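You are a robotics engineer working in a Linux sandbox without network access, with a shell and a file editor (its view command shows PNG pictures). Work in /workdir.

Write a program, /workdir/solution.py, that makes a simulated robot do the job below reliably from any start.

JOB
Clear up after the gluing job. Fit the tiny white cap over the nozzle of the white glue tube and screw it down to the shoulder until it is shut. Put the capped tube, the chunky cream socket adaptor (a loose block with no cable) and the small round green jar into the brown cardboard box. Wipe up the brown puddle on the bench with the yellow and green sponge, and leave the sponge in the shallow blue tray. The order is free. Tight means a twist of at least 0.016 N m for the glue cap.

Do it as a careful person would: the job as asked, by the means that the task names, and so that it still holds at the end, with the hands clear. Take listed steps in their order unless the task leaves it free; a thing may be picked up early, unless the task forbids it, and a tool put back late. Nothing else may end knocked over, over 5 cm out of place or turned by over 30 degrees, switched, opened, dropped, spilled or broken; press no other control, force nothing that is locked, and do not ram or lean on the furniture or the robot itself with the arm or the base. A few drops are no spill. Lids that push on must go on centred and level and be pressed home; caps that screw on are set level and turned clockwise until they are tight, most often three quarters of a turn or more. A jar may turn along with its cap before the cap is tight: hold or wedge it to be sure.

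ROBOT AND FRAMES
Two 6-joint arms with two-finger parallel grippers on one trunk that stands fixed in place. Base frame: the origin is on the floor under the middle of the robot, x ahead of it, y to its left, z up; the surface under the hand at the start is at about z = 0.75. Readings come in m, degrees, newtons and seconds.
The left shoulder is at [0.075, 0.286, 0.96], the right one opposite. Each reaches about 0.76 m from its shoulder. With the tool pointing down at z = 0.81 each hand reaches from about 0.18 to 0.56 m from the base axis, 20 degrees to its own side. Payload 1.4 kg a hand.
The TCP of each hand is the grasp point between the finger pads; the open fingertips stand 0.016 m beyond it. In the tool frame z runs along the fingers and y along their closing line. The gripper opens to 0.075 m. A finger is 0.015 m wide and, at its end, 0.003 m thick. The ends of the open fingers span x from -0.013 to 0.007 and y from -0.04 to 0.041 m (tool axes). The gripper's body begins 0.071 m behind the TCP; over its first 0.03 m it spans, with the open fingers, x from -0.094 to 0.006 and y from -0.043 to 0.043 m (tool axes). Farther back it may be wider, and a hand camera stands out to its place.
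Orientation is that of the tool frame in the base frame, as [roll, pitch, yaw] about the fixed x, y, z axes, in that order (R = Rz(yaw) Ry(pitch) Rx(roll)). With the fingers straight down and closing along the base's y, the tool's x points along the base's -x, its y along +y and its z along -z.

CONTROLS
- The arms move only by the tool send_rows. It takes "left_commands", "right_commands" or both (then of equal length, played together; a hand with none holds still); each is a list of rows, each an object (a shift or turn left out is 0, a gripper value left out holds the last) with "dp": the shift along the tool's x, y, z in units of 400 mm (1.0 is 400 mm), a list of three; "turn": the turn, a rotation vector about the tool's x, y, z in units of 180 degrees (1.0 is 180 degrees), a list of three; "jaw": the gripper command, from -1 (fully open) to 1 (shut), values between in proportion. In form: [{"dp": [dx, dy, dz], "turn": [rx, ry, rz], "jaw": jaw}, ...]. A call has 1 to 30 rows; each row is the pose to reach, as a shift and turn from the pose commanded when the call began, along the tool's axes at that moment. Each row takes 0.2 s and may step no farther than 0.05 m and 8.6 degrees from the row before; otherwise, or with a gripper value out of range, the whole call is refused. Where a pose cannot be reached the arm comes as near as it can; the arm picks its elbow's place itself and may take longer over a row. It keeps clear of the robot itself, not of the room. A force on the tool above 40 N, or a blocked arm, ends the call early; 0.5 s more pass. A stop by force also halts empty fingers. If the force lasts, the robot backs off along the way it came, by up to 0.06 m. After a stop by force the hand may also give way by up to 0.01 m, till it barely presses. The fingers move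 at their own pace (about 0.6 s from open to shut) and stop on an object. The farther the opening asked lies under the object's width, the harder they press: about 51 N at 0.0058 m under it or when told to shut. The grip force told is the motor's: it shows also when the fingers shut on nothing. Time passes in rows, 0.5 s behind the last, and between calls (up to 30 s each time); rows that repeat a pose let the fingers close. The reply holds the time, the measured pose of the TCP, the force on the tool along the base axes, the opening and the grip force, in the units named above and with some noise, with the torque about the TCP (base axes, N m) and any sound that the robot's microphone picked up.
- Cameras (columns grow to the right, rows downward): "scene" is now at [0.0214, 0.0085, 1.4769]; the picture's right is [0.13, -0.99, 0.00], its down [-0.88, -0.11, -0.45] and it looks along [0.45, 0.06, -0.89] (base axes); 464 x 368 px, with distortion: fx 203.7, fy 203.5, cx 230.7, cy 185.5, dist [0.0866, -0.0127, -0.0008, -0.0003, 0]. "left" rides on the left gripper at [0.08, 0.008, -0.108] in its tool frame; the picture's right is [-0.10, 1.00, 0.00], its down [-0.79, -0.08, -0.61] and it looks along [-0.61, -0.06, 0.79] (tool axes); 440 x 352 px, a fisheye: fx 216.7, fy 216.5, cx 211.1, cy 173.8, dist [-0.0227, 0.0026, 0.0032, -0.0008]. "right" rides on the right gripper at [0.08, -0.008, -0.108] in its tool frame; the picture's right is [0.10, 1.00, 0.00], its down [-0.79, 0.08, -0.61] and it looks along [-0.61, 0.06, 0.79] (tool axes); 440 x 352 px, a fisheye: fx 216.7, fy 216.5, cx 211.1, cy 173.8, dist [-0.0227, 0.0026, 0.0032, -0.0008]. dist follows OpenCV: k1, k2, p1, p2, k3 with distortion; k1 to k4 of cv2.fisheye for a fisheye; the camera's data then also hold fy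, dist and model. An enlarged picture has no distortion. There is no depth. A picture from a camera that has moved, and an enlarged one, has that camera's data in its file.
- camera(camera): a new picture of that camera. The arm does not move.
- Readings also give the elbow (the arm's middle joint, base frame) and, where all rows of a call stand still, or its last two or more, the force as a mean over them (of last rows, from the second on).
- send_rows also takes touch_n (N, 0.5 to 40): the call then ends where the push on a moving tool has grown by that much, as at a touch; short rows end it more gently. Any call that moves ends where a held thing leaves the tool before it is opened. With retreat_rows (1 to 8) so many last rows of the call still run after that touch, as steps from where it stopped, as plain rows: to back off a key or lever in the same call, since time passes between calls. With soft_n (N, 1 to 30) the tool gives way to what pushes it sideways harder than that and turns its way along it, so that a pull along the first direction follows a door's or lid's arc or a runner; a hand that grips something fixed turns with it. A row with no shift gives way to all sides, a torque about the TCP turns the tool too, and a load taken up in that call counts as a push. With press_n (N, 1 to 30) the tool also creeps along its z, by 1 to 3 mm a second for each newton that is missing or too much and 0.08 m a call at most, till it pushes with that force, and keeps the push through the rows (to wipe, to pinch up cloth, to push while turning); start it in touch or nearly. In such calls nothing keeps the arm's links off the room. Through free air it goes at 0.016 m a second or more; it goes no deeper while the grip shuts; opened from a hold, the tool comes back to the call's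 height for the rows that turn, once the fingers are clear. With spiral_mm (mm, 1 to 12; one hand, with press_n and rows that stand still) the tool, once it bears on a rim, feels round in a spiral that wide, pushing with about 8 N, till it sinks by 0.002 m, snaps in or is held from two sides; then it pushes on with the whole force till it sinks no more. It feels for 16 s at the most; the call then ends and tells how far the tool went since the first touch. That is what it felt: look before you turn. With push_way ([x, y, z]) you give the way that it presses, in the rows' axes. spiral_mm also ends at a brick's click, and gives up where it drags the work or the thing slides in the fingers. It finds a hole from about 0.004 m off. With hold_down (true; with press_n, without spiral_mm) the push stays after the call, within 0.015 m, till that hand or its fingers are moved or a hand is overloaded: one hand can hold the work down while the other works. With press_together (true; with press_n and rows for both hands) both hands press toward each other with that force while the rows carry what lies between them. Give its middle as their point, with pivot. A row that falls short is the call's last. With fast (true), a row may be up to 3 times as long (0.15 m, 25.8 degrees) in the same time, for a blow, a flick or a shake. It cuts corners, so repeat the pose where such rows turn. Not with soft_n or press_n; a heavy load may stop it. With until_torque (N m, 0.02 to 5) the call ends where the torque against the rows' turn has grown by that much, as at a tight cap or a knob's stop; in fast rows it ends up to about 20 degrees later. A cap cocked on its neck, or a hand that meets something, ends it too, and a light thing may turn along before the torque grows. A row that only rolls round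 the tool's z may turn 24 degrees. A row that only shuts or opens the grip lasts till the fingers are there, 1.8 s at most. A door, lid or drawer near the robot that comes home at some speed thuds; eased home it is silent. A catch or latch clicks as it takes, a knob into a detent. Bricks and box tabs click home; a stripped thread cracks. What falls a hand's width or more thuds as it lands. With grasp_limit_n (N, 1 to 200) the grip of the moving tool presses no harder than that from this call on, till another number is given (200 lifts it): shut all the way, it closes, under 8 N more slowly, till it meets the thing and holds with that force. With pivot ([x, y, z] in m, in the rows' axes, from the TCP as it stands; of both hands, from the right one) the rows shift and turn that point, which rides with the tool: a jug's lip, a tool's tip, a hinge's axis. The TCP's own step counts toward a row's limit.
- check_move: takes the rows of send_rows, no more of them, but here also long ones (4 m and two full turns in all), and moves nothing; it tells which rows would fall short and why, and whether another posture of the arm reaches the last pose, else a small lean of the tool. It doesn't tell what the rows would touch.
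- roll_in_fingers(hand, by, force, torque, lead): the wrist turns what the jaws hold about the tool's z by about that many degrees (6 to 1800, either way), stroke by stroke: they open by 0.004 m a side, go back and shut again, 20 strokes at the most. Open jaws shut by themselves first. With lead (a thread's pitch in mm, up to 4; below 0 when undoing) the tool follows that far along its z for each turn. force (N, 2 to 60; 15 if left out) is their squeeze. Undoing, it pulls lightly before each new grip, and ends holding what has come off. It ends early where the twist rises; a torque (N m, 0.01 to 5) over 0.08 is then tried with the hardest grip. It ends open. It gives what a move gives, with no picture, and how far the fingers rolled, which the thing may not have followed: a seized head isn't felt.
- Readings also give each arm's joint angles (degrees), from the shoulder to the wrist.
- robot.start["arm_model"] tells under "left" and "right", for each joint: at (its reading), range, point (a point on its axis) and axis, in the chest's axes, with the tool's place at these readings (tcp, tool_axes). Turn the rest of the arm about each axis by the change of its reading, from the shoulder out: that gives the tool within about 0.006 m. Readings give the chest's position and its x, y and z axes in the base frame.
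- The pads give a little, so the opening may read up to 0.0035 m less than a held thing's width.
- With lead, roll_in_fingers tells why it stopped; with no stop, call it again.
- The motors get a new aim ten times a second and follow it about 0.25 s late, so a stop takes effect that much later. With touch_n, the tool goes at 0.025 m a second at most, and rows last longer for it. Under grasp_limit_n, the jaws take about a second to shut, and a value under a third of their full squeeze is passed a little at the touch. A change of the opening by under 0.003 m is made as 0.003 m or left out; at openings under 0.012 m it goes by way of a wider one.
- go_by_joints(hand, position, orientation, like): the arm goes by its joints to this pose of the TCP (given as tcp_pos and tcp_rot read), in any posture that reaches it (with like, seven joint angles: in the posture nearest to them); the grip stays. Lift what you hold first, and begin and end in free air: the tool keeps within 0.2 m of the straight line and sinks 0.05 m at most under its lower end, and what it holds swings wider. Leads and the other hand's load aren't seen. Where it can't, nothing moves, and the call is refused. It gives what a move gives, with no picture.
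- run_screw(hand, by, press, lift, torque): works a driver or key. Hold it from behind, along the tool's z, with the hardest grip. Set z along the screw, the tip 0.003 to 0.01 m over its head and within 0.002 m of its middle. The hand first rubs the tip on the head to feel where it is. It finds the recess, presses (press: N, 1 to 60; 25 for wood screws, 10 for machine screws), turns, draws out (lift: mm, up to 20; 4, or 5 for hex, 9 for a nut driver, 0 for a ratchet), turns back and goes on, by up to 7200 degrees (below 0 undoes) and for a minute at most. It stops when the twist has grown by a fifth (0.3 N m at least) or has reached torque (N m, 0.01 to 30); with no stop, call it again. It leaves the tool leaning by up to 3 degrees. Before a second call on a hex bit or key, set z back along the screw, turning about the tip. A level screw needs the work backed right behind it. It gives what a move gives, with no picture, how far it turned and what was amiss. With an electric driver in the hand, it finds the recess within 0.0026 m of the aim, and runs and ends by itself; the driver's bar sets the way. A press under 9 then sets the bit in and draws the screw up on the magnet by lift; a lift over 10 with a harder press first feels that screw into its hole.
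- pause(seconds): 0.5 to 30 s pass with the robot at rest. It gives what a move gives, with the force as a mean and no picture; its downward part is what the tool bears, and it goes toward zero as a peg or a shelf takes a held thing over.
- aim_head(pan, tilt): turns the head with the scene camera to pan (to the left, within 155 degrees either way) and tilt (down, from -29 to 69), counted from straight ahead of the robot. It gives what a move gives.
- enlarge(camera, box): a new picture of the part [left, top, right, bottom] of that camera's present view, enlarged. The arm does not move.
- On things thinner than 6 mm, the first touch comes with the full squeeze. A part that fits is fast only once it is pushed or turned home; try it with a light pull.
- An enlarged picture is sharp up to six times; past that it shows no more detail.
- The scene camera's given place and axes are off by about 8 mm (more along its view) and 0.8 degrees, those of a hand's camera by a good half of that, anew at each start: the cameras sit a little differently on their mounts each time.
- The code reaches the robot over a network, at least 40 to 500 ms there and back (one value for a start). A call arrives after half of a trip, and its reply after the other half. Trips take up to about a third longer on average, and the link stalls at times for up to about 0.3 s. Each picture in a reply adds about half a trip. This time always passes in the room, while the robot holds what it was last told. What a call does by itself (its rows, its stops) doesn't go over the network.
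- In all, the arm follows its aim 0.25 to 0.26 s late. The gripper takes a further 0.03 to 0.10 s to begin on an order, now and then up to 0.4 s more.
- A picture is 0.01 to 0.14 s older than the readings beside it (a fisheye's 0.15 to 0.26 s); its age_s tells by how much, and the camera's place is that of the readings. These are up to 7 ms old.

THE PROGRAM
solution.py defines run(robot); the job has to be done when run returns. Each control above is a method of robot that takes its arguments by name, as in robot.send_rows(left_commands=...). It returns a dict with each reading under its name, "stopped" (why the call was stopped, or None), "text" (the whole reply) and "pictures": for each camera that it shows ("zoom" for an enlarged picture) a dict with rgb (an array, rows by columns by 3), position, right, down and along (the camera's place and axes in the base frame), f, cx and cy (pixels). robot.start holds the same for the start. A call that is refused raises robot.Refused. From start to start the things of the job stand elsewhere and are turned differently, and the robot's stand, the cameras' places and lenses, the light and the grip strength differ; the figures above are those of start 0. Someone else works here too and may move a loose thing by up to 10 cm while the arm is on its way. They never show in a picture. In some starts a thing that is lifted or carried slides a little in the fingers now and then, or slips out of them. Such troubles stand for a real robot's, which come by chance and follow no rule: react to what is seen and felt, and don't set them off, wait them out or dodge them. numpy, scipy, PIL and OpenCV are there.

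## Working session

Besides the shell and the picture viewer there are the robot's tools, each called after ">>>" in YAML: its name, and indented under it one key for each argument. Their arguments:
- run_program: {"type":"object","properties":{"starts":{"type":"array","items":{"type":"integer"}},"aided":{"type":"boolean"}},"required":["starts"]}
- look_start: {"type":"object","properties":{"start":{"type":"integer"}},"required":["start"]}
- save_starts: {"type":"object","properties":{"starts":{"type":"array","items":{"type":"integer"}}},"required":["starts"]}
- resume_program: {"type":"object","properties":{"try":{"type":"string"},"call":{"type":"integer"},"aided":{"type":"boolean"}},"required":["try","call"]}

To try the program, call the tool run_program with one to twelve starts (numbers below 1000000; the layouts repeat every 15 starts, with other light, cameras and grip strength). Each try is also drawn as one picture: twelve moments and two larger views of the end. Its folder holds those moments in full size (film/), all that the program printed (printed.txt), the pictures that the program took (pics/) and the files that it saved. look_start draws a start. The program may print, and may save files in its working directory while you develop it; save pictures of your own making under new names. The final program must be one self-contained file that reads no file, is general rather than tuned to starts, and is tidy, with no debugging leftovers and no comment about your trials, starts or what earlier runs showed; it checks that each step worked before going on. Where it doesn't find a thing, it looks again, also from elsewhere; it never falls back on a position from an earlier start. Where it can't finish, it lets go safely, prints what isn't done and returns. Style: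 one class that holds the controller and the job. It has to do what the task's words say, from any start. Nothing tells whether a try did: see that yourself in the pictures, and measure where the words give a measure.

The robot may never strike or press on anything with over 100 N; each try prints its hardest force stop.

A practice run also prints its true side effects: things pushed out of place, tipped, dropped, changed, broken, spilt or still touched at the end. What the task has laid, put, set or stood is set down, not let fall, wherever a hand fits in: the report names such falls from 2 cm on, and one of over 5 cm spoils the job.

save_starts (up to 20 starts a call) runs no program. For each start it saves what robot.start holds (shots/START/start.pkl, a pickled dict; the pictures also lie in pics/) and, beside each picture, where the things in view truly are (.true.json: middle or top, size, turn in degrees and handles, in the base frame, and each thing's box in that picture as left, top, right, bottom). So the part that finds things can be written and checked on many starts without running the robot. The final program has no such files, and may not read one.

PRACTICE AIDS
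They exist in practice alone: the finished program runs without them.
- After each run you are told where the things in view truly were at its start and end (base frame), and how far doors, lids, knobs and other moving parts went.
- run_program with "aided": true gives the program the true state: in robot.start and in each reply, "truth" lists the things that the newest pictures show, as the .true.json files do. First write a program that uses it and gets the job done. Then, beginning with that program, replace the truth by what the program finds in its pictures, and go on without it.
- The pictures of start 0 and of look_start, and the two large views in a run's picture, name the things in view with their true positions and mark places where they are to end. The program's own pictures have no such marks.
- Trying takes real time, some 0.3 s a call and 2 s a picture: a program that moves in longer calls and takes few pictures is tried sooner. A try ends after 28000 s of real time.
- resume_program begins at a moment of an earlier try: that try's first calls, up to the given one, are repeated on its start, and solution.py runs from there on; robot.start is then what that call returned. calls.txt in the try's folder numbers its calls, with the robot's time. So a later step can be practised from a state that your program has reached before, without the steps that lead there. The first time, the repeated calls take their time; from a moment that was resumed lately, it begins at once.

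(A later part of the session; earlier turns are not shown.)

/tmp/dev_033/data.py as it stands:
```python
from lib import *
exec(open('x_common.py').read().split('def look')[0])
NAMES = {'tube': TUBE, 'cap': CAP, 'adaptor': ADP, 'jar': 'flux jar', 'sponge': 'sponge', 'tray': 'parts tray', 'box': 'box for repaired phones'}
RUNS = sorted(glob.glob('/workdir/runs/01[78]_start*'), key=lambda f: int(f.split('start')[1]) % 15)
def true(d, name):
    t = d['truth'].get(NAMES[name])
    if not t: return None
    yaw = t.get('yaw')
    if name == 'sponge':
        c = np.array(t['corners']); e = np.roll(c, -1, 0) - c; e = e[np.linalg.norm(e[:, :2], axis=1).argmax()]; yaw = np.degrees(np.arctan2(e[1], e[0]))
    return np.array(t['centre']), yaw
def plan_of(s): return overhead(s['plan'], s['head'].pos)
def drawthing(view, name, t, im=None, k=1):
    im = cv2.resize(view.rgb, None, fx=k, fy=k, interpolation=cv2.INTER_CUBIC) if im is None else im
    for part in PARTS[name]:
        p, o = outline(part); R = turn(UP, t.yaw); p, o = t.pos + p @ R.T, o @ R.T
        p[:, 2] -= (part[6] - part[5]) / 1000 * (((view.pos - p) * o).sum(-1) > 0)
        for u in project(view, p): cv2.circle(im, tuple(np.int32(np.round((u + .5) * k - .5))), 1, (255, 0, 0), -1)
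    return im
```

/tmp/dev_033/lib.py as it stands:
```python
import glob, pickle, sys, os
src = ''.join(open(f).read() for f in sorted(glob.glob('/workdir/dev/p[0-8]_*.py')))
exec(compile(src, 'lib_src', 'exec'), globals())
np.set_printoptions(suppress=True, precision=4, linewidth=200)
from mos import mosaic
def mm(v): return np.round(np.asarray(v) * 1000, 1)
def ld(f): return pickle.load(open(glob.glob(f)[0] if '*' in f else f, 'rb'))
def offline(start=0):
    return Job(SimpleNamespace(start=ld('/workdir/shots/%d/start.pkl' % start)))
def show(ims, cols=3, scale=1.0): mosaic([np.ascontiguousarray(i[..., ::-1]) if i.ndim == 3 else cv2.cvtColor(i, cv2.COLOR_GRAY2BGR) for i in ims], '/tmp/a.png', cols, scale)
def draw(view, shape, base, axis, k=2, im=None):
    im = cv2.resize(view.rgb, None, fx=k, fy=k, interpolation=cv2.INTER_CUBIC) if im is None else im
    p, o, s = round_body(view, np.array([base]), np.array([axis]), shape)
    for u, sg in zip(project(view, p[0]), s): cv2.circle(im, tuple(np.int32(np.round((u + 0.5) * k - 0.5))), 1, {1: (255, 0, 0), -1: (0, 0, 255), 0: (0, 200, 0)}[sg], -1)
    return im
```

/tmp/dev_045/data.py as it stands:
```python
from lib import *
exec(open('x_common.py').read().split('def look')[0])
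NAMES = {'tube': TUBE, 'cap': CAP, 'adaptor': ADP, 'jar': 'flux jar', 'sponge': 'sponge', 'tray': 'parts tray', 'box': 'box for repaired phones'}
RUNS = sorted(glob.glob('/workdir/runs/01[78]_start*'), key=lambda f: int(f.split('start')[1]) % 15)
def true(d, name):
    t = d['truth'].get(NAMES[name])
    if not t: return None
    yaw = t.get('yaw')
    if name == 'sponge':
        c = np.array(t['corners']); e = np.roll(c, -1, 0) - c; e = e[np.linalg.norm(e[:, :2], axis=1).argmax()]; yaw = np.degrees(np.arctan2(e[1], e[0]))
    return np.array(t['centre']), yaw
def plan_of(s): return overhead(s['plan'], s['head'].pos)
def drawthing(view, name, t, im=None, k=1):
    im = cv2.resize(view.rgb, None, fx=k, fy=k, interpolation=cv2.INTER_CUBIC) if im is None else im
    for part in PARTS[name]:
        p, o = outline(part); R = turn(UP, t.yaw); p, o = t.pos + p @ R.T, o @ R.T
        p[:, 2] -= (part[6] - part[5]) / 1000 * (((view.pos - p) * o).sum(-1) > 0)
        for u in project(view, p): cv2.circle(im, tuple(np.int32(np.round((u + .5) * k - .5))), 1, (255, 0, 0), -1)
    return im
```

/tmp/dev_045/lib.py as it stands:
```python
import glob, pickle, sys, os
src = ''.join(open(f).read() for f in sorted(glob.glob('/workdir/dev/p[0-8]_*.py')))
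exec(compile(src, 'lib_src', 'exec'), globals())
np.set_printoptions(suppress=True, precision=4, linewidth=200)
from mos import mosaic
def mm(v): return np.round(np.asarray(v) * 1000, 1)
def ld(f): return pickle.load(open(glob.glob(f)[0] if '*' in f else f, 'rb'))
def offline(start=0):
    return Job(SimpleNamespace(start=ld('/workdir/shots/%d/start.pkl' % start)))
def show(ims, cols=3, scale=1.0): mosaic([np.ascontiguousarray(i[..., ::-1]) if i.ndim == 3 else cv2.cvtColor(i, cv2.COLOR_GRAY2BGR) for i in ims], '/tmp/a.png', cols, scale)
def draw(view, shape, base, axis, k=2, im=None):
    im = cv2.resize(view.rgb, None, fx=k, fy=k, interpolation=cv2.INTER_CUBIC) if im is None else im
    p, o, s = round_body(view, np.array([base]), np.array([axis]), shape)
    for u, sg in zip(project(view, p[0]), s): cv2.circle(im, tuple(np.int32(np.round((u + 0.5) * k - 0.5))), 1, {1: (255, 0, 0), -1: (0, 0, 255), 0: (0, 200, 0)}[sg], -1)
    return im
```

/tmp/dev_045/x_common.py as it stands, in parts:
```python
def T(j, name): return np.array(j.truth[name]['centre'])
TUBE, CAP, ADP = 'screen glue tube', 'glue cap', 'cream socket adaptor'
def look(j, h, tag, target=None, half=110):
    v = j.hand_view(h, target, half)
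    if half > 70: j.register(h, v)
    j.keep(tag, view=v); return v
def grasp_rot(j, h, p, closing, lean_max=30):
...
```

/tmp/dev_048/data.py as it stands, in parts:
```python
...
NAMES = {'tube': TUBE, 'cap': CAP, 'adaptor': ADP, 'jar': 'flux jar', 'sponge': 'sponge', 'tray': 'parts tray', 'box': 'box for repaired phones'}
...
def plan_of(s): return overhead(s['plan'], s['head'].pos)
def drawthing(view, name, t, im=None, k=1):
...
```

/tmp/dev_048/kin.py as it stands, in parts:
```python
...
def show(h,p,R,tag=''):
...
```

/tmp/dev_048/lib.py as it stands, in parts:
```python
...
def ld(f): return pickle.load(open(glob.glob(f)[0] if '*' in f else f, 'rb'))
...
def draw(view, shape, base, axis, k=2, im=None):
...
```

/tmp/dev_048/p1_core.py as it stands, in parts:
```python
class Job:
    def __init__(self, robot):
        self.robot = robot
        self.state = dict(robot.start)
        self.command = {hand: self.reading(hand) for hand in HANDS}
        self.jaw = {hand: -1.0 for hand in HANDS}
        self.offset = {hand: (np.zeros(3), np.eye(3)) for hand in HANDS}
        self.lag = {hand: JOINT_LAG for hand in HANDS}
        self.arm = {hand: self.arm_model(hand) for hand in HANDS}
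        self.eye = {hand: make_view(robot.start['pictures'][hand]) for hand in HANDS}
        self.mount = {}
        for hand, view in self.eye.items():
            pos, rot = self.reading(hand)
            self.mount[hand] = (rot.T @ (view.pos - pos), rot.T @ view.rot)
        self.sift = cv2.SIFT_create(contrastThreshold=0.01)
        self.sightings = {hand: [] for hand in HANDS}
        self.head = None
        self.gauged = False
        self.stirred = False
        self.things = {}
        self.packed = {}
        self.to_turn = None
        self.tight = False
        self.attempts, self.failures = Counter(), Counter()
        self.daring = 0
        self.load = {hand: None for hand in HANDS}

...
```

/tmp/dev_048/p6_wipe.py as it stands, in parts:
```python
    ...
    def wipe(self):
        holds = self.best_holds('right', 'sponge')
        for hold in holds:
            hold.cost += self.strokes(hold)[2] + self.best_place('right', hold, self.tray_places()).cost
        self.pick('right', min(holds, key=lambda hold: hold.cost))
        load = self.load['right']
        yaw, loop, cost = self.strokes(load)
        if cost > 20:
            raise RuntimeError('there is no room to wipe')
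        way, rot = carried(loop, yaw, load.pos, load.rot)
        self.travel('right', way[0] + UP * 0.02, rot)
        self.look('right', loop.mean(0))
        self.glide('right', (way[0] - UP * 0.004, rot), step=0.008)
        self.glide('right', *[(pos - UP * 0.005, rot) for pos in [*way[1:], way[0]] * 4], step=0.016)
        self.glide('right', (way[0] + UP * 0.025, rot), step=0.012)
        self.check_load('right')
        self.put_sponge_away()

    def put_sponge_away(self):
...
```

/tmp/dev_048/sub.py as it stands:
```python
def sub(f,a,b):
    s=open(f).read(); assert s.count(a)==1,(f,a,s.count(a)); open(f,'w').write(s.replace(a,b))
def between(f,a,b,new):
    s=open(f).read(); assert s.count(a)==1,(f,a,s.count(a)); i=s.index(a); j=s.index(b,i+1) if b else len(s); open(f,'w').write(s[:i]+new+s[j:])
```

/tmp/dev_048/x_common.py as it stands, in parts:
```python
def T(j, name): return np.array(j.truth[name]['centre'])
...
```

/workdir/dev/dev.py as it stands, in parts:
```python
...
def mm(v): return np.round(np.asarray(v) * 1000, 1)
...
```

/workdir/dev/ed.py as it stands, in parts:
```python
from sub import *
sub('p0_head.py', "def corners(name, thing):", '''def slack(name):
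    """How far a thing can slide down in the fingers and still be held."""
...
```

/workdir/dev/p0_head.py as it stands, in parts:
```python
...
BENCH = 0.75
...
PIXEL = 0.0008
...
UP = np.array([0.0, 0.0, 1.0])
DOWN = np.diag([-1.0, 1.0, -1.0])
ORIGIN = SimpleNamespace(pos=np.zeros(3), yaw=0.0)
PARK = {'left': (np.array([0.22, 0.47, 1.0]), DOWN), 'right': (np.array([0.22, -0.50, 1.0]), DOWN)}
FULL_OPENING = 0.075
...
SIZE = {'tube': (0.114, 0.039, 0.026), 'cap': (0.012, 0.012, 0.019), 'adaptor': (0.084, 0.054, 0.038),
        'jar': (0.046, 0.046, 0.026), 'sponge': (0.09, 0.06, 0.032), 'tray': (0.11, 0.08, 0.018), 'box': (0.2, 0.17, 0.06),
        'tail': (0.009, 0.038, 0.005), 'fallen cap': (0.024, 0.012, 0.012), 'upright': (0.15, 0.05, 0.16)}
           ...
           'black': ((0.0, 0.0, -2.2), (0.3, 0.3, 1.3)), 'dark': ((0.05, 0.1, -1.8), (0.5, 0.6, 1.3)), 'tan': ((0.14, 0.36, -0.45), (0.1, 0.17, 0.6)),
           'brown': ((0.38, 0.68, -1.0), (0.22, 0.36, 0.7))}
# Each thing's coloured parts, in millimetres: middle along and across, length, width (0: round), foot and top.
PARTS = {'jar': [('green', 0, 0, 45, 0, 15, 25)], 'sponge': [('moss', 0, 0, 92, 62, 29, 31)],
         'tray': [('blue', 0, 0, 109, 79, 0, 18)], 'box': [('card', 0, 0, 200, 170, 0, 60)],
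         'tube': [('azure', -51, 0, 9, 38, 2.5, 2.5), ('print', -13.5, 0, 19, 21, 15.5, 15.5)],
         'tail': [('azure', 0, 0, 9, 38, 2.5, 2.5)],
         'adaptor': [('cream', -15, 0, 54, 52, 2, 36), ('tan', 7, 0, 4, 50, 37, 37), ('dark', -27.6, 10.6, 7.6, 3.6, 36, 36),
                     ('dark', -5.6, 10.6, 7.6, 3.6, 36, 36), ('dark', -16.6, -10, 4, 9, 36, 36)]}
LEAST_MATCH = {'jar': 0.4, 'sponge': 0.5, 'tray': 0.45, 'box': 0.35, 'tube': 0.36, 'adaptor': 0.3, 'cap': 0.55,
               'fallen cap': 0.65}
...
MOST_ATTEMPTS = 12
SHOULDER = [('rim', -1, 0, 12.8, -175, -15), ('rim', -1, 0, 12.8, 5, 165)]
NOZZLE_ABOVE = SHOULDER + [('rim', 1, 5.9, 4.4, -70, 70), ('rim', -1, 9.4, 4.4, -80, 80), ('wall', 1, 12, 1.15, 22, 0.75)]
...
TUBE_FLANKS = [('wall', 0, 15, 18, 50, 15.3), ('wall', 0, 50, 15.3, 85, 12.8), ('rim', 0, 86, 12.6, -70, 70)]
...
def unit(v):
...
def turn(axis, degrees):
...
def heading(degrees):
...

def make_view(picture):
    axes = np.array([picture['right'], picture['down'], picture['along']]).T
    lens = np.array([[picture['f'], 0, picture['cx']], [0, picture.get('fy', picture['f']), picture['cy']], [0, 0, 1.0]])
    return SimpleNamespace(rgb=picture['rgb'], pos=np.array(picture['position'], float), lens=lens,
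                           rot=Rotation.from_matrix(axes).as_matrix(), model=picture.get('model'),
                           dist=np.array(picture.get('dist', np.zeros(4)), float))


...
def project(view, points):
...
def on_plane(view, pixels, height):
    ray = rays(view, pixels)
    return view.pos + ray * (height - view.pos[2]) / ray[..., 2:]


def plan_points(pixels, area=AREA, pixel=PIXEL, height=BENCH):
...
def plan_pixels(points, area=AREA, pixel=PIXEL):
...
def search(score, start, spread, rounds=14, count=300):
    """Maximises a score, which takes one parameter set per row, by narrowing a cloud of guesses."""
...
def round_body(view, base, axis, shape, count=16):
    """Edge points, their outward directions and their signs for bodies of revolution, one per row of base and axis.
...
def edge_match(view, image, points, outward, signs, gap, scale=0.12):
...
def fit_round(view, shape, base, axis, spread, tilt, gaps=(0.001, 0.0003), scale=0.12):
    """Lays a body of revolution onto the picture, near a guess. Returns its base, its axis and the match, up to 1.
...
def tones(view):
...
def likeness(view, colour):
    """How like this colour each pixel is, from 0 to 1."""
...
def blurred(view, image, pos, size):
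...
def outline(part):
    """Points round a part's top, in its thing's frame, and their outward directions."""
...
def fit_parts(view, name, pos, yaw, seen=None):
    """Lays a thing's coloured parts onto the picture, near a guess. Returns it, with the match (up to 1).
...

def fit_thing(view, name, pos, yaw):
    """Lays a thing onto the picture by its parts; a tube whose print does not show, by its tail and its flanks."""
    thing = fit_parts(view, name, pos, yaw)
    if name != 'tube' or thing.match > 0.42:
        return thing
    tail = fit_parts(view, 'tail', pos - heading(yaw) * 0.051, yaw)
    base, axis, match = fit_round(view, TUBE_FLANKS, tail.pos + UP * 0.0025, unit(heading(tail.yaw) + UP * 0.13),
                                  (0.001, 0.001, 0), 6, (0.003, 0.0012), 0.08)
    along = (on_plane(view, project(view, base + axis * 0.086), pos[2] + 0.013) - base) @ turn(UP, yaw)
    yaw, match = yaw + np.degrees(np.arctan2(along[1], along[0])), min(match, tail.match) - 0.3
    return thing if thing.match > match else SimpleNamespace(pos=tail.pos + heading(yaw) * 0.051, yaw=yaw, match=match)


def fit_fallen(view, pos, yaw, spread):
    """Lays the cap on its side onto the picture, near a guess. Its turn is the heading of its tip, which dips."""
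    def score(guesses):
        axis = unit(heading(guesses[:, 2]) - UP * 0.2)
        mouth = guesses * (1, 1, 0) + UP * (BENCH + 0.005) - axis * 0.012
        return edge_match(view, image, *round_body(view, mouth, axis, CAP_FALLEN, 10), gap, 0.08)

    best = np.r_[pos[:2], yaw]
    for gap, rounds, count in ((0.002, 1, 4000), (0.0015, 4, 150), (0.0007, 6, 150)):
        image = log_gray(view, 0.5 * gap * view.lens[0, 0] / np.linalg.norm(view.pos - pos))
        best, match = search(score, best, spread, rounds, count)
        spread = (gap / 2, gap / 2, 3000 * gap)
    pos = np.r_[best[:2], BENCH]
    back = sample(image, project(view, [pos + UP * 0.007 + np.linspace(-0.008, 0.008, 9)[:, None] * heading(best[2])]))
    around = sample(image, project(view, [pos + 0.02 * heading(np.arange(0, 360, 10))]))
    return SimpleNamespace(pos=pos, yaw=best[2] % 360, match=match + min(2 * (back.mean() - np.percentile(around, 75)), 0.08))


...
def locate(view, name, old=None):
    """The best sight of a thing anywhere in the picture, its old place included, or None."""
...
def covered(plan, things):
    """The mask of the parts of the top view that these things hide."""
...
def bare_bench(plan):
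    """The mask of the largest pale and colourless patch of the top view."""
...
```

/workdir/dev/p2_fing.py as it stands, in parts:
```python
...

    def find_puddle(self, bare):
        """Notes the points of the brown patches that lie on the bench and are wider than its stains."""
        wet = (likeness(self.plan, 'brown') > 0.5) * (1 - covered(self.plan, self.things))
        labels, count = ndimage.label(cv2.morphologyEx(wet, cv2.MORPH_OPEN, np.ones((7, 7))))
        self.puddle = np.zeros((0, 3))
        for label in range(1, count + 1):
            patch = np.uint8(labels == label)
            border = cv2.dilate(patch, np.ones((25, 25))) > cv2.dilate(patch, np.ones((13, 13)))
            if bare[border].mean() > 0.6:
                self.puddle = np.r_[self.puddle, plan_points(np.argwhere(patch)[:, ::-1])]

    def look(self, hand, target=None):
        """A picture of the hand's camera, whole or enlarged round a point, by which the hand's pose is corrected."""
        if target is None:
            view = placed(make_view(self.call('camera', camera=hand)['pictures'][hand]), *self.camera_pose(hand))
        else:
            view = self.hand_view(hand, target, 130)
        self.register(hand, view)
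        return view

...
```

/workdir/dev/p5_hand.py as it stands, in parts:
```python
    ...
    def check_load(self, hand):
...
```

```bash
cd /workdir/dev; cat > /tmp/v2.py <<'E'
import sys; sys.path.insert(0,'/workdir/dev')
from data import *
fs=sorted(glob.glob('/workdir/runs/056_start5/k*_survey.pkl'))
for f in fs:
    s=ld(f); p=plan_of(s); T=tones(p); u=plan_pixels(np.array([0.375,-0.125,0.75])).astype(int)
    if f==fs[0]:
        w=likeness(p,'brown')>0.5; w=cv2.morphologyEx(np.uint8(w),cv2.MORPH_OPEN,np.ones((21,21))); w[:200]=0; w[450:]=0; w[:,:800]=0;w[:,1000:]=0; c=np.argwhere(w).mean(0).astype(int); print(c, plan_points(c[::-1]))
    print(f[-16:], np.median(T[c[0]-8:c[0]+8,c[1]-18:c[1]-2].reshape(-1,3),0))
# all first surveys
for d in sorted(glob.glob('/workdir/runs/05[36]_*')):
    fs=sorted(glob.glob(d+'/k*_survey.pkl')); s=ld(fs[1]); p=plan_of(s)
    w=np.uint8(likeness(p,'brown')>0.5)*(1-covered(p,s['things'])); w=cv2.morphologyEx(w,cv2.MORPH_OPEN,np.ones((21,21))); w[:200]=0; w[510:]=0; w[:,:700]=0;w[:,1200:]=0
    lab,n=ndimage.label(w); k=1+np.argmax([(lab==i).sum() for i in range(1,n+1)]); m=lab==k
    out=[np.median(tones(p)[m],0).round(2)]
    for f in fs[2:5]: out.append(np.median(tones(plan_of(ld(f)))[m],0).round(2))
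    print(d[-12:], m.sum(), *out)
E
python3 /tmp/v2.py
```

```text
[419 878] [ 0.3848 -0.1424  0.75  ]
/k009_survey.pkl [ 0.3976  0.6918 -1.071 ]
/k026_survey.pkl [ 0.3872  0.7049 -1.0519]
/k057_survey.pkl [ 0.2835  0.5331 -0.9205]
/k084_survey.pkl [ 0.2702  0.4982 -0.8117]
/k109_survey.pkl [ 0.3235  0.566  -0.9144]
/k115_survey.pkl [ 0.3293  0.5738 -0.9238]
/k146_survey.pkl [ 0.2684  0.5056 -0.8188]
/k178_survey.pkl [ 0.2702  0.5021 -0.8168]
/k332_survey.pkl [ 0.2615  0.4892 -0.8199]
/k357_survey.pkl [ 0.3118  0.5792 -0.9197]
/k382_survey.pkl [ 0.2756  0.5046 -0.8372]
/k407_survey.pkl [ 0.2756  0.5027 -0.8381]
/k432_survey.pkl [ 0.273   0.4912 -0.8343]
/053_start51 4952 [ 0.34  0.61 -0.96] [-0.    0.01  0.03] [0.   0.   0.04] [0.   0.   0.03]
/053_start52 4820 [ 0.34  0.61 -0.95] [-0.    0.01  0.05] [-0.    0.01  0.05] [-0.    0.01  0.05]
/053_start53 5022 [ 0.43  0.73 -1.13] [0.01 0.02 0.03] [0.   0.01 0.04] [0.   0.01 0.04]
/053_start60 5317 [ 0.42  0.73 -1.13] [0.01 0.02 0.02] [-0.01  0.01  0.04] [0.   0.01 0.03]
/053_start61 5046 [ 0.43  0.74 -1.13] [0.01 0.01 0.02] [-0.01  0.01  0.04] [-0.01  0.01  0.04]
/053_start62 4870 [ 0.34  0.62 -0.97] [0.   0.01 0.02] [0.   0.   0.04] [0.   0.   0.03]
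/053_start64 4979 [ 0.34  0.63 -0.98] [0.   0.01 0.03] [-0.    0.    0.04] [-0.   -0.    0.04]
/053_start69 4836 [ 0.34  0.61 -0.97] [0.   0.02 0.02] [-0.    0.01  0.04] [-0.    0.    0.03]
s/056_start0 4772 [ 0.43  0.74 -1.13] [-0.    0.02  0.02] [-0.01  0.01  0.04] [-0.01  0.01  0.04]
/056_start10 4971 [ 0.35  0.62 -0.97] [0.01 0.02 0.02] [-0.01  0.01  0.04] [0.   0.01 0.04]
/056_start12 4262 [ 0.36  0.65 -0.98] [0.   0.02 0.04] [-0.    0.01  0.06] [-0.    0.01  0.06]
s/056_start2 4719 [ 0.43  0.71 -1.13] [ 0.34  0.6  -0.96] [0.01 0.01 0.02] [-0.01  0.    0.03]
s/056_start5 5085 [ 0.42  0.72 -1.13] [ 0.23  0.45 -0.87] [ 0.22  0.4  -0.71] [ 0.31  0.55 -0.9 ]
s/056_start9 4828 [ 0.34  0.61 -0.98] [-0.    0.    0.04] [-0.    0.    0.04] [-0.    0.    0.04]
```

```bash
cd /workdir/dev; cat > /tmp/v2.py <<'E'
import sys; sys.path.insert(0,'/workdir/dev')
from data import *
ims=[]
for k in ('057','084','109'):
    s=ld('/workdir/runs/056_start5/k%s_survey.pkl'%k); p=plan_of(s)
    bare=bare_bench(p)*(1-covered(p,s['things']))
    wet=(likeness(p,'brown')>0.5)*(1-covered(p,s['things']))
    op=cv2.morphologyEx(wet, cv2.MORPH_OPEN, np.ones((7, 7)))
    labels,count=ndimage.label(op); l=labels[419,868]; patch=np.uint8(labels==l)
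    border = cv2.dilate(patch, np.ones((25, 25))) > cv2.dilate(patch, np.ones((13, 13)))
    print(k,l,patch.sum(),bare[border].mean())
    sl=np.s_[300:560,740:1000]; ims+= [p.rgb[sl], np.uint8(likeness(p,'brown')*255)[sl], np.uint8(bare*127+op*127)[sl]]
show(ims,3)
E
python3 /tmp/v2.py
```

```text
057 1 2333 0.45507246376811594
084 1 1692 0.23357664233576642
109 1 5025 1.0
```

View /tmp/a.png

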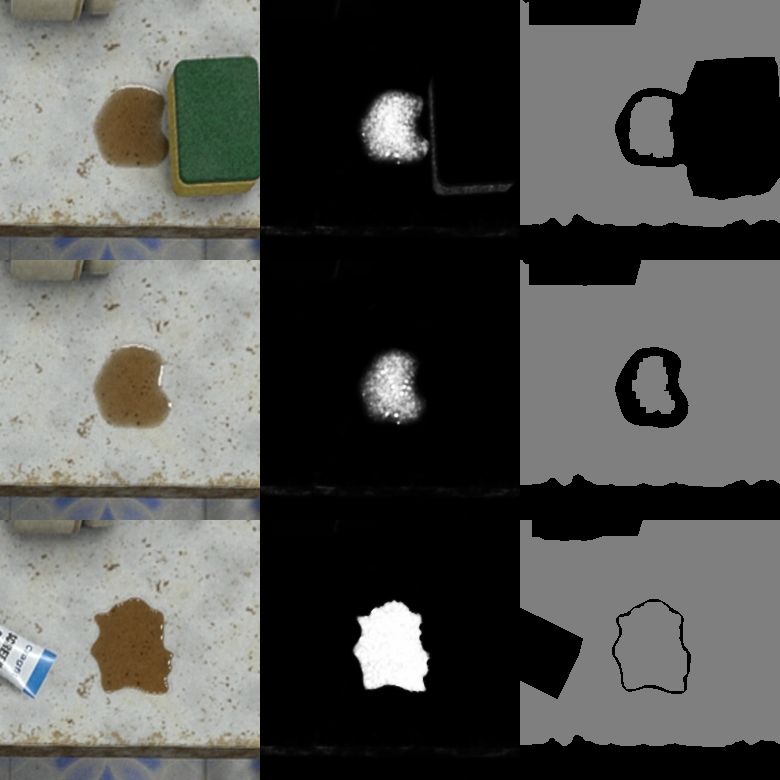

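```bash
cd /workdir/dev; cp -r /workdir/dev /tmp/dev_056; python3 - <<'E'
from sub import *
between('p2_fing.py','    def find_puddle(','    def look(','''    def find_puddle(self, bare):
        """Notes as wet, until they are wiped, the brown patches that lie on the bench and are wider than its stains."""
        brown = np.maximum(likeness(self.plan, 'brown'), likeness(self.plan, 'thin brown')) > 0.5
        labels, count = ndimage.label(cv2.morphologyEx(brown * (1 - covered(self.plan, self.things)), cv2.MORPH_OPEN, np.ones((9, 9))))
        for label in range(1, count + 1):
            patch = np.uint8(labels == label)
            border = cv2.dilate(patch, np.ones((25, 25))) > cv2.dilate(patch, np.ones((13, 13)))
            if bare[border].mean() > 0.6 and patch.sum() * PIXEL ** 2 < 0.01:
                self.puddle = np.unique(np.r_[self.puddle, plan_points(np.argwhere(patch)[:, ::-1])], axis=0)

''')
sub('p0_head.py',"'brown': ((0.38, 0.68, -1.0), (0.22, 0.36, 0.7))}","'brown': ((0.38, 0.68, -1.0), (0.22, 0.36, 0.7)), 'thin brown': ((0.21, 0.4, -0.65), (0.12, 0.2, 0.4))}")
sub('p1_core.py',"        self.packed = {}\n","        self.packed = {}\n        self.puddle = np.zeros((0, 3))\n")
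sub('p6_wipe.py',"""        self.check_load('right')
        self.put_sponge_away()""","""        self.check_load('right')
        self.puddle = self.puddle[:0]
        self.put_sponge_away()""")
E
cat > /tmp/v3.py <<'E'
import sys; sys.path.insert(0,'/workdir/dev')
from data import *
j=Job.__new__(Job)
for d in sorted(glob.glob('/workdir/runs/04[1-9]_*')+glob.glob('/workdir/runs/05[36]_*')):
    out=[]
    for f in sorted(glob.glob(d+'/k*_survey.pkl'))[:9]:
        s=ld(f); j.plan=plan_of(s); j.things=s['things']; j.puddle=np.zeros((0,3))
        j.find_puddle(bare_bench(j.plan)*(1-covered(j.plan,j.things))); out.append(len(j.puddle) if len(j.puddle)>1500 or not len(j.puddle) else (len(j.puddle),*np.int32(mm(j.puddle.mean(0)[:2])).tolist()))
    print(d[-12:],*out)
E
time python3 /tmp/v3.py
```

```text
/041_start31 6625 0 0 0 0 0 0
/041_start32 6511 0 0 0 0 0 0
/041_start33 6623 0 0 0 0 0 0
/041_start34 5889 0 0 0 0 0 0
/041_start37 6889 0 0 0 0 0 0
/041_start42 6685 0 0 0 0 0 0
/042_start32
/043_start31
/044_start31 0
/045_start11 6589
/045_start31 6613
/045_start32 6500
/045_start34 5889
/045_start42 6642
/046_start11 6881 6799 0 0 0 0 0
/046_start31 6625 6966 0 0 0 0 0 0
/046_start32 6511 6718 0 0 0 0 0 0
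/046_start42 6642 5935 0 0 0 0 0 0
/047_start45 6561 5961 0 0 0 0 0 0
/047_start46 6723 6620 0 0 0 0 0 0
/047_start48 6676 6169 0 0 0 0 0 0
/047_start50 6903 6853 0 0 0 0 0 0
/047_start51 5843 5935 0 0 0 0 0 0 0
/047_start52 6658 5846 0 0 0 0 0 0
/047_start53 6945 6550 0 0 0 0 0 0 0
/047_start54 6134 5961 0 0 0 0 0 0 0
/047_start55 6591 5920 0 0 0 0 0 0
/047_start57 6752 5873 0 0 0 0 0 0
s/048_start0 6752 6552 5985
s/048_start1 6874 6824 5842
s/048_start2 6578 6623 5966
s/048_start3 6551 6453 6166
s/048_start4 5967 5871 5831
s/048_start5 6646 6572 5908
s/048_start6 5954 6007 5991
s/048_start7 7008 5886 5835
s/049_start0 6734 6496 5987 5934 5990 5991 6002
s/049_start4 5934 5846 5845
s/049_start6 5952 5961 5965 5976
/053_start51 5865 5944 0 0 0 0 0
/053_start52 6608 5841 0 0 0 0 0 0
/053_start53 7034 6593 0 0 0 0 0 0 0
/053_start60 6886 6558 0 0 0 0 0
/053_start61 6622 6663 0 0 0 0 0 0
/053_start62 6284 5821 0 0 0 0 0 0
/053_start64 5924 6091 0 0 0 0 0 0
/053_start69 6438 5878 0 0 0 0 0 0
s/056_start0 6655 6584 0 0 0 0 0 0 0
/056_start10 6570 5954 0 0 0 0 0 0 0
/056_start12 6136 5861 0 0 0 0 0 0 0
s/056_start2 6526 6269 5894 0 0 0 0 0 0
s/056_start5 6679 6724 3882 4029 5449 5450 4062 4064 4059
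s/056_start9 6183 5871 0 0 0 0 0 0 0
real	1m32.714s
user	1m29.092s
sys	0m3.165s
```

```bash
cd /workdir/dev; cat > /tmp/v4.py <<'E'
import sys; sys.path.insert(0,'/workdir/dev')
from data import *
import lib
SIZE['fallen jar']=(0.045,0.025,0.045); LEAST_MATCH['fallen jar']=0.0; LEAST_MATCH['jar']=0
ims=[]
views=[]
for r in (9,12):
    fs=sorted(glob.glob('/workdir/runs/056_start%d/k*_survey.pkl'%r)); s=ld(fs[-1]); t=s['truth'][NAMES['jar']]
    views.append((r,'head',plan_of(s),t,s))
    for f in sorted(glob.glob('/workdir/runs/056_start%d/k*_l.pkl'%r))[-2:]:
        views.append((r,'hand',ld(f)['view'],t,s))
    s=ld(fs[2]); views.append((r,'up',plan_of(s),s['truth'][NAMES['jar']],s))
    s=ld(fs[1]); views.append((r,'up',plan_of(s),s['truth'][NAMES['jar']],s))
for part in [('green',0,0,40,25,14,32),('green',0,0,42,25,8,36),('green',0,0,44,25,22,22),('green',0,0,36,25,6,40)]:
    PARTS['fallen jar']=[part]; print(part)
    for r,k,v,t,s in views:
        a,b=locate(v,'jar'),locate(v,'fallen jar')
        print(' ',r,k,'up %.2f'%a.match,mm(a.pos-t['centre'])[:2],'lying %.2f'%b.match,mm(b.pos-t['centre'])[:2],round(b.yaw),t['yaw'])
        if part[3]==42 and k!='up':
            u=project(v,np.array(t['centre'])).astype(int); h=90; im=drawthing(v,'fallen jar',b); im=np.pad(im,((h,h),(h,h),(0,0)));c=im[max(u[1],0):u[1]+2*h,max(u[0],0):u[0]+2*h]
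            if c.size: ims.append(cv2.resize(c,(300,300)))
show(ims,3)
E
time python3 /tmp/v4.py
```

```text
('green', 0, 0, 40, 25, 14, 32)
  9 head up 0.22 [-10.8   5.6] lying 0.44 [-12.4  -4.2] 43 52.0
  9 hand up 0.29 [-15.7  -3. ] lying 0.45 [-13.5  -4.9] 49 52.0
  9 hand up 0.12 [  4.1 -25. ] lying 0.15 [ -5.3 -67.9] 111 52.0
  9 up up 0.86 [-16.9  -2.1] lying 0.53 [-15.9  -3. ] 84 90.0
  9 up up 0.87 [-17.   -2.1] lying 0.54 [-16.5  -3. ] 83 90.0
  12 head up 0.24 [  5.1 -17.7] lying 0.36 [ -2.9 -10. ] -6 154.0
  12 hand up 0.19 [  2.5 -26.8] lying 0.31 [  4.3 -17.4] -5 154.0
  12 hand up 0.38 [ -1.8 -11.7] lying 0.35 [ -0.3 -11.5] 9 154.0
  12 up up 0.88 [ -6.2 -11.5] lying 0.50 [ -3.7 -12.6] 76 90.0
  12 up up 0.88 [ -6.2 -11.5] lying 0.50 [ -3.4 -12.7] 76 90.0
('green', 0, 0, 42, 25, 8, 36)
  9 head up 0.22 [-10.8   5.6] lying 0.39 [-16.7  -5.4] 41 52.0
  9 hand up 0.29 [-15.7  -3. ] lying 0.43 [-14.7  -3.9] 48 52.0
  9 hand up 0.12 [  4.1 -25. ] lying 0.14 [-21.2  -9.9] 100 52.0
  9 up up 0.86 [-16.9  -2.1] lying 0.51 [-20.9  -2.7] 97 90.0
  9 up up 0.87 [-17.   -2.1] lying 0.51 [-20.9  -2.5] 100 90.0
  12 head up 0.24 [  5.1 -17.7] lying 0.35 [ -6.5 -11. ] 173 154.0
  12 hand up 0.19 [  2.5 -26.8] lying 0.31 [  4.3 -18.4] 175 154.0
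  12 hand up 0.38 [ -1.8 -11.7] lying 0.26 [-1.3 -7.2] 4 154.0
  12 up up 0.88 [ -6.2 -11.5] lying 0.54 [ -4.8 -11.8] 83 90.0
  12 up up 0.88 [ -6.2 -11.5] lying 0.54 [ -4.8 -11.8] 83 90.0
('green', 0, 0, 44, 25, 22, 22)
  9 head up 0.22 [-10.8   5.6] lying 0.41 [-7.1 -3.7] 41 52.0
  9 hand up 0.29 [-15.7  -3. ] lying 0.45 [-9.5 -9.1] 48 52.0
  9 hand up 0.12 [  4.1 -25. ] lying 0.15 [ -9.9 -25.8] 126 52.0
  9 up up 0.86 [-16.9  -2.1] lying 0.45 [-32.6  -2.1] 90 90.0
  9 up up 0.87 [-17.   -2.1] lying 0.45 [-32.7  -2. ] 90 90.0
  12 head up 0.24 [  5.1 -17.7] lying 0.37 [ 1.7 -7.7] -6 154.0
  12 hand up 0.19 [  2.5 -26.8] lying 0.34 [ -2.8 -15.3] -7 154.0
  12 hand up 0.38 [ -1.8 -11.7] lying 0.29 [ -5.8 -22.6] 162 154.0
  12 up up 0.88 [ -6.2 -11.5] lying 0.37 [-23.2 -10.9] 89 90.0
  12 up up 0.88 [ -6.2 -11.5] lying 0.37 [ -5.2 -20.1] -3 90.0
('green', 0, 0, 36, 25, 6, 40)
  9 head up 0.22 [-10.8   5.6] lying 0.38 [-17.5  -4.4] 42 52.0
  9 hand up 0.29 [-15.7  -3. ] lying 0.40 [-17.3  -1.6] 48 52.0
  9 hand up 0.12 [  4.1 -25. ] lying 0.16 [-13.4  -2.7] 123 52.0
  9 up up 0.86 [-16.9  -2.1] lying 0.60 [-20.   -2.5] 81 90.0
  9 up up 0.87 [-17.   -2.1] lying 0.59 [-19.8  -2.9] 115 90.0
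  12 head up 0.24 [  5.1 -17.7] lying 0.37 [ -6.5 -12.3] 173 154.0
  12 hand up 0.19 [  2.5 -26.8] lying 0.32 [  4.9 -19. ] 176 154.0
  12 hand up 0.38 [ -1.8 -11.7] lying 0.35 [-2.5 -1.3] 1 154.0
  12 up up 0.88 [ -6.2 -11.5] lying 0.55 [ -9.7 -12. ] 107 90.0
  12 up up 0.88 [ -6.2 -11.5] lying 0.56 [ -8.8 -11.5] 70 90.0
real	0m14.960s
user	0m19.969s
sys	0m0.129s
```

View /tmp/a.png

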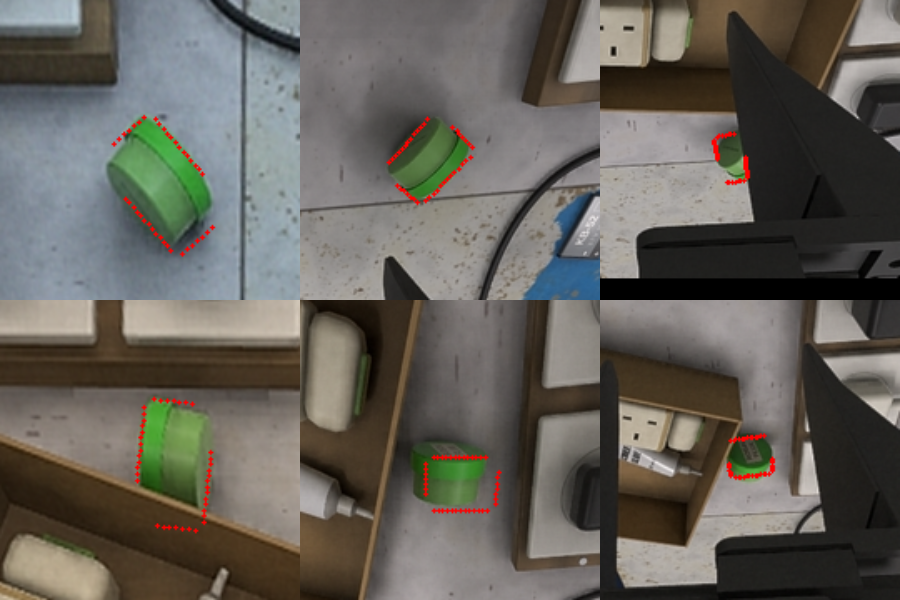

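```bash
cd /workdir/dev; python3 - <<'E'
from sub import *
between('p0_head.py','def fit_thing(','def fit_fallen(','''def fit_blank_tube(view, pos, yaw):
    """Lays a tube whose print does not show onto the picture, by its tail and its flanks."""
    tail = fit_parts(view, 'tail', pos - heading(yaw) * 0.051, yaw)
    base, axis, match = fit_round(view, TUBE_FLANKS, tail.pos + UP * 0.0025, unit(heading(tail.yaw) + UP * 0.13),
                                  (0.001, 0.001, 0), 6, (0.003, 0.0012), 0.08)
    along = (on_plane(view, project(view, base + axis * 0.086), pos[2] + 0.013) - base) @ turn(UP, yaw)
    yaw = yaw + np.degrees(np.arctan2(along[1], along[0]))
    return Thing(tail.pos + heading(yaw) * 0.051, yaw, min(match, tail.match) - 0.3)


def fit_upset_jar(view, pos, yaw, lying):
    """Lays a jar that lies on its side, or on its lid, onto the picture by its outline."""
    def score(guesses):
        middle = guesses * (1, 1, 0) + UP * (pos[2] + (0.022 if lying else 0.012))
        axis = heading(guesses[:, 2]) if lying else UP
        axis = axis * np.sign(((view.pos - middle) * axis).sum(-1, keepdims=True))
        return edge_match(view, image, *round_body(view, middle, axis, JAR_OUTLINE), gap, 0.6)

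    green, best = np.maximum(likeness(view, 'green'), likeness(view, 'pale green')), np.r_[pos[:2], yaw]
    for gap, spread, count in ((0.005, (0.01, 0.01, 60), 600), (0.002, (0.002, 0.002, 8), 150)):
        image = blurred(view, green, pos, gap / 2)
        best, match = search(score, best, spread, 8, count)
    return Thing(np.r_[best[:2], pos[2]], yaw + (best[2] - yaw + 90) % 180 - 90, match - 0.25, lying)


def fit_thing(view, name, pos, yaw):
    """Lays a thing onto the picture by its parts or, where those fit poorly, as one that has turned over."""
    fits = [fit_parts(view, name, pos, yaw)]
    if name == 'tube' and fits[0].match < 0.42:
        fits.append(fit_blank_tube(view, pos, yaw))
    if name == 'jar' and fits[0].match < 0.55:
        fits += [fit_upset_jar(view, pos, yaw, lying) for lying in (False, True)]
    return max(fits, key=lambda fit: fit.match)


''')
sub('p0_head.py',"SHOULDER = [","JAR_OUTLINE = [('wall', -1, -12, 21.5, 12, 21.5), ('rim', -1, -12, 21.5, -80, 80), ('rim', -1, 12, 21.5, 100, 260)]\nSHOULDER = [")
sub('p0_head.py',"'moss':","'pale green': ((-0.38, 0.48, -0.55), (0.2, 0.25, 0.9)),\n           'moss':")
sub('p0_head.py',"ORIGIN = SimpleNamespace(pos=np.zeros(3), yaw=0.0)\n","Thing = namedtuple('Thing', 'pos yaw match lying', defaults=(0.0, False))\nORIGIN = Thing(np.zeros(3), 0.0)\n")
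E
grep -n "SimpleNamespace(pos\|\.match -=\|\.yaw [-+]\?=\|\.pos [-+]\?=\|getattr" p[0-8]*.py | cut -c1-170
cat > /tmp/v4.py <<'E'
import sys; sys.path.insert(0,'/workdir/dev')
from data import *
LEAST_MATCH['jar']=0
ims=[]; views=[]
for r in (9,12):
    fs=sorted(glob.glob('/workdir/runs/056_start%d/k*_survey.pkl'%r)); s=ld(fs[-1]); t=s['truth'][NAMES['jar']]
    views.append((r,'head',plan_of(s),t,s))
    for f in sorted(glob.glob('/workdir/runs/056_start%d/k*_l.pkl'%r))[-2:]:
        views.append((r,'hand',ld(f)['view'],t,s))
for r,k,v,t,s in views:
    b=locate(v,'jar'); c=fit_upset_jar(v,b.pos,b.yaw,False)
    print(' ',r,k,b.lying,'%.2f (%.2f)'%(b.match,c.match),mm(b.pos-t['centre'])[:2],round(b.yaw),t['yaw'])
    mid=b.pos+UP*0.022; ax=heading(b.yaw); ax=ax*np.sign((v.pos-mid)@ax)
    u=project(v,np.array(t['centre'])).astype(int); h=70
    for im in (draw(v,JAR_OUTLINE,mid,ax,1), np.uint8(255*np.dstack([likeness(v,'green'),likeness(v,'pale green'),likeness(v,'moss')]))):
        im=np.pad(im,((h,h),(h,h),(0,0)));c=im[max(u[1],0):u[1]+2*h,max(u[0],0):u[0]+2*h]; ims.append(cv2.resize(c,(250,250)))
show(ims,4)
E
time python3 /tmp/v4.py
```

```text
p0_head.py:336:    return SimpleNamespace(pos=pos + change[:3] * (1, 1, 0), yaw=yaw + change[2], match=match)
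p0_head.py:389:    return SimpleNamespace(pos=pos, yaw=best[2] % 360, match=match + min(2 * (back.mean() - np.percentile(around, 75)), 0.08))
p0_head.py:394:    return SimpleNamespace(pos=pos, yaw=0.0, match=match)
p1_core.py:35:        reply = getattr(self.robot, control)(**arguments)
p2_fing.py:52:            self.things['box'].yaw -= 180 * round((self.things['box'].yaw - old['box'].yaw) / 180)
p2_fing.py:56:            if tray.match > max(LEAST_MATCH['tray'], getattr(self.things.get('tray'), 'match', 0)):
p2_fing.py:63:                self.things['adaptor'] = SimpleNamespace(pos=np.r_[tube.pos[:2], BENCH], yaw=tube.yaw)
p2_fing.py:80:        elif thing and box and getattr(thing, 'match', 0) > LEAST_MATCH[name] + 0.15:
p2_fing.py:86:            self.things[name] = SimpleNamespace(pos=box.pos + turn(UP, box.yaw) @ pos, yaw=box.yaw + yaw)
p2_fing.py:95:                cap.match -= 0.05 + 0.4 * max(np.linalg.norm(cap.pos - STATION) - 0.25, 0)
p2_fing.py:150:        self.head.pos = np.r_[self.head.pos[:2], BENCH + (self.head.pos[2] - BENCH) * scale]
p4_plan.py:59:        return SimpleNamespace(pos=pos[cost.argmin()], yaw=yaw[cost.argmin()], cost=cost.min())
p5_hand.py:19:            new.yaw = old.yaw if name == 'jar' else new.yaw
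p5_hand.py:78:        self.things[load.name], self.load[hand] = SimpleNamespace(pos=place.pos, yaw=place.yaw), None
p5_hand.py:131:                place.pos = new.pos + turn(UP, new.yaw - old.yaw) @ (place.pos - old.pos)
p5_hand.py:132:                place.yaw += new.yaw - old.yaw
p7_cap.py:39:        self.things['upright'] = SimpleNamespace(pos=np.r_[base[:2], base[2] + 0.03 - SIZE['upright'][2]] - out * 0.06,
  9 head True 0.41 (0.09) [-14.   -3.6] -43 52.0
  9 hand True 0.42 (0.33) [-14.9  -4. ] -42 52.0
  9 hand True 0.22 (0.08) [-20.4 -11.1] 12 52.0Traceback (most recent call last):
  File "/tmp/v4.py", line 12, in <module>
    print(' ',r,k,b.lying,'%.2f (%.2f)'%(b.match,c.match),mm(b.pos-t['centre'])[:2],round(b.yaw),t['yaw'])
                  ^^^^^^^
AttributeError: 'types.SimpleNamespace' object has no attribute 'lying'

real	0m3.421s
user	0m3.604s
sys	0m0.173s
```

View /tmp/a.png

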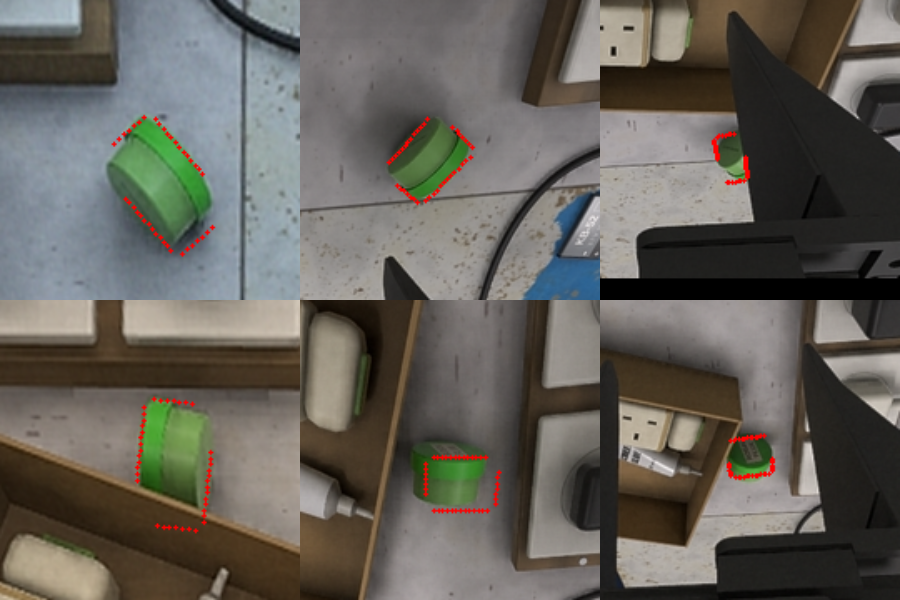

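```bash
cd /workdir/dev; python3 - <<'E'
from sub import *
import re
sub('p0_head.py',"Thing = namedtuple('Thing', 'pos yaw match lying', defaults=(0.0, False))\nORIGIN = Thing(np.zeros(3), 0.0)\n","ORIGIN = SimpleNamespace(pos=np.zeros(3), yaw=0.0)\n")
s=open('p0_head.py').read().replace('return Thing(','return thing_at('); open('p0_head.py','w').write(s)
sub('p0_head.py',"def make_view(",'''def thing_at(pos, yaw=0.0, match=0.0, lying=False):
    """A thing's foot and turn, how well they match the picture that they come from, and whether it is on its side."""
    return SimpleNamespace(pos=pos, yaw=yaw, match=match, lying=lying)


def make_view(''')
sub('p0_head.py',"SimpleNamespace(pos=pos + change[:3] * (1, 1, 0), yaw=yaw + change[2], match=match)","thing_at(pos + change[:3] * (1, 1, 0), yaw + change[2], match)")
sub('p0_head.py',"SimpleNamespace(pos=pos, yaw=best[2] % 360, match=match + min(","thing_at(pos, best[2] % 360, match + min(")
sub('p0_head.py',"SimpleNamespace(pos=pos, yaw=0.0, match=match)","thing_at(pos, match=match)")
sub('p2_fing.py',"if tray.match > max(LEAST_MATCH['tray'], getattr(self.things.get('tray'), 'match', 0)):","if tray.match > (self.things['tray'].match if 'tray' in self.things else LEAST_MATCH['tray']):")
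sub('p2_fing.py',"SimpleNamespace(pos=np.r_[tube.pos[:2], BENCH], yaw=tube.yaw)","thing_at(np.r_[tube.pos[:2], BENCH], tube.yaw)")
sub('p2_fing.py',"getattr(thing, 'match', 0) >","thing.match >")
sub('p2_fing.py',"SimpleNamespace(pos=box.pos + turn(UP, box.yaw) @ pos, yaw=box.yaw + yaw)","thing_at(box.pos + turn(UP, box.yaw) @ pos, box.yaw + yaw)")
sub('p5_hand.py',"SimpleNamespace(pos=place.pos, yaw=place.yaw), None","thing_at(place.pos, place.yaw), None")
sub('p5_hand.py',"new.yaw = old.yaw if name == 'jar' else new.yaw","new.yaw = old.yaw if name == 'jar' and not new.lying else new.yaw")
between('p7_cap.py',"        self.things['upright'] = ","        return view","""        self.things['upright'] = thing_at(np.r_[base[:2], base[2] + 0.03 - SIZE['upright'][2]] - out * 0.06,
                                          np.degrees(np.arctan2(out[1], out[0])))
""")
E
time python3 /tmp/v4.py
```

```text
  9 head True 0.41 (0.09) [-14.   -3.6] -43 52.0
  9 hand True 0.42 (0.33) [-14.9  -4. ] -42 52.0
  9 hand True 0.22 (0.08) [-20.4 -11.1] 12 52.0
  12 head False 0.24 (0.03) [  5.1 -17.7] 11 154.0
  12 hand True 0.37 (0.27) [ -3.2 -11.3] 82 154.0
  12 hand True 0.43 (0.33) [-1.6 -7. ] -35 154.0
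real	0m4.268s
user	0m4.513s
sys	0m0.110s
```

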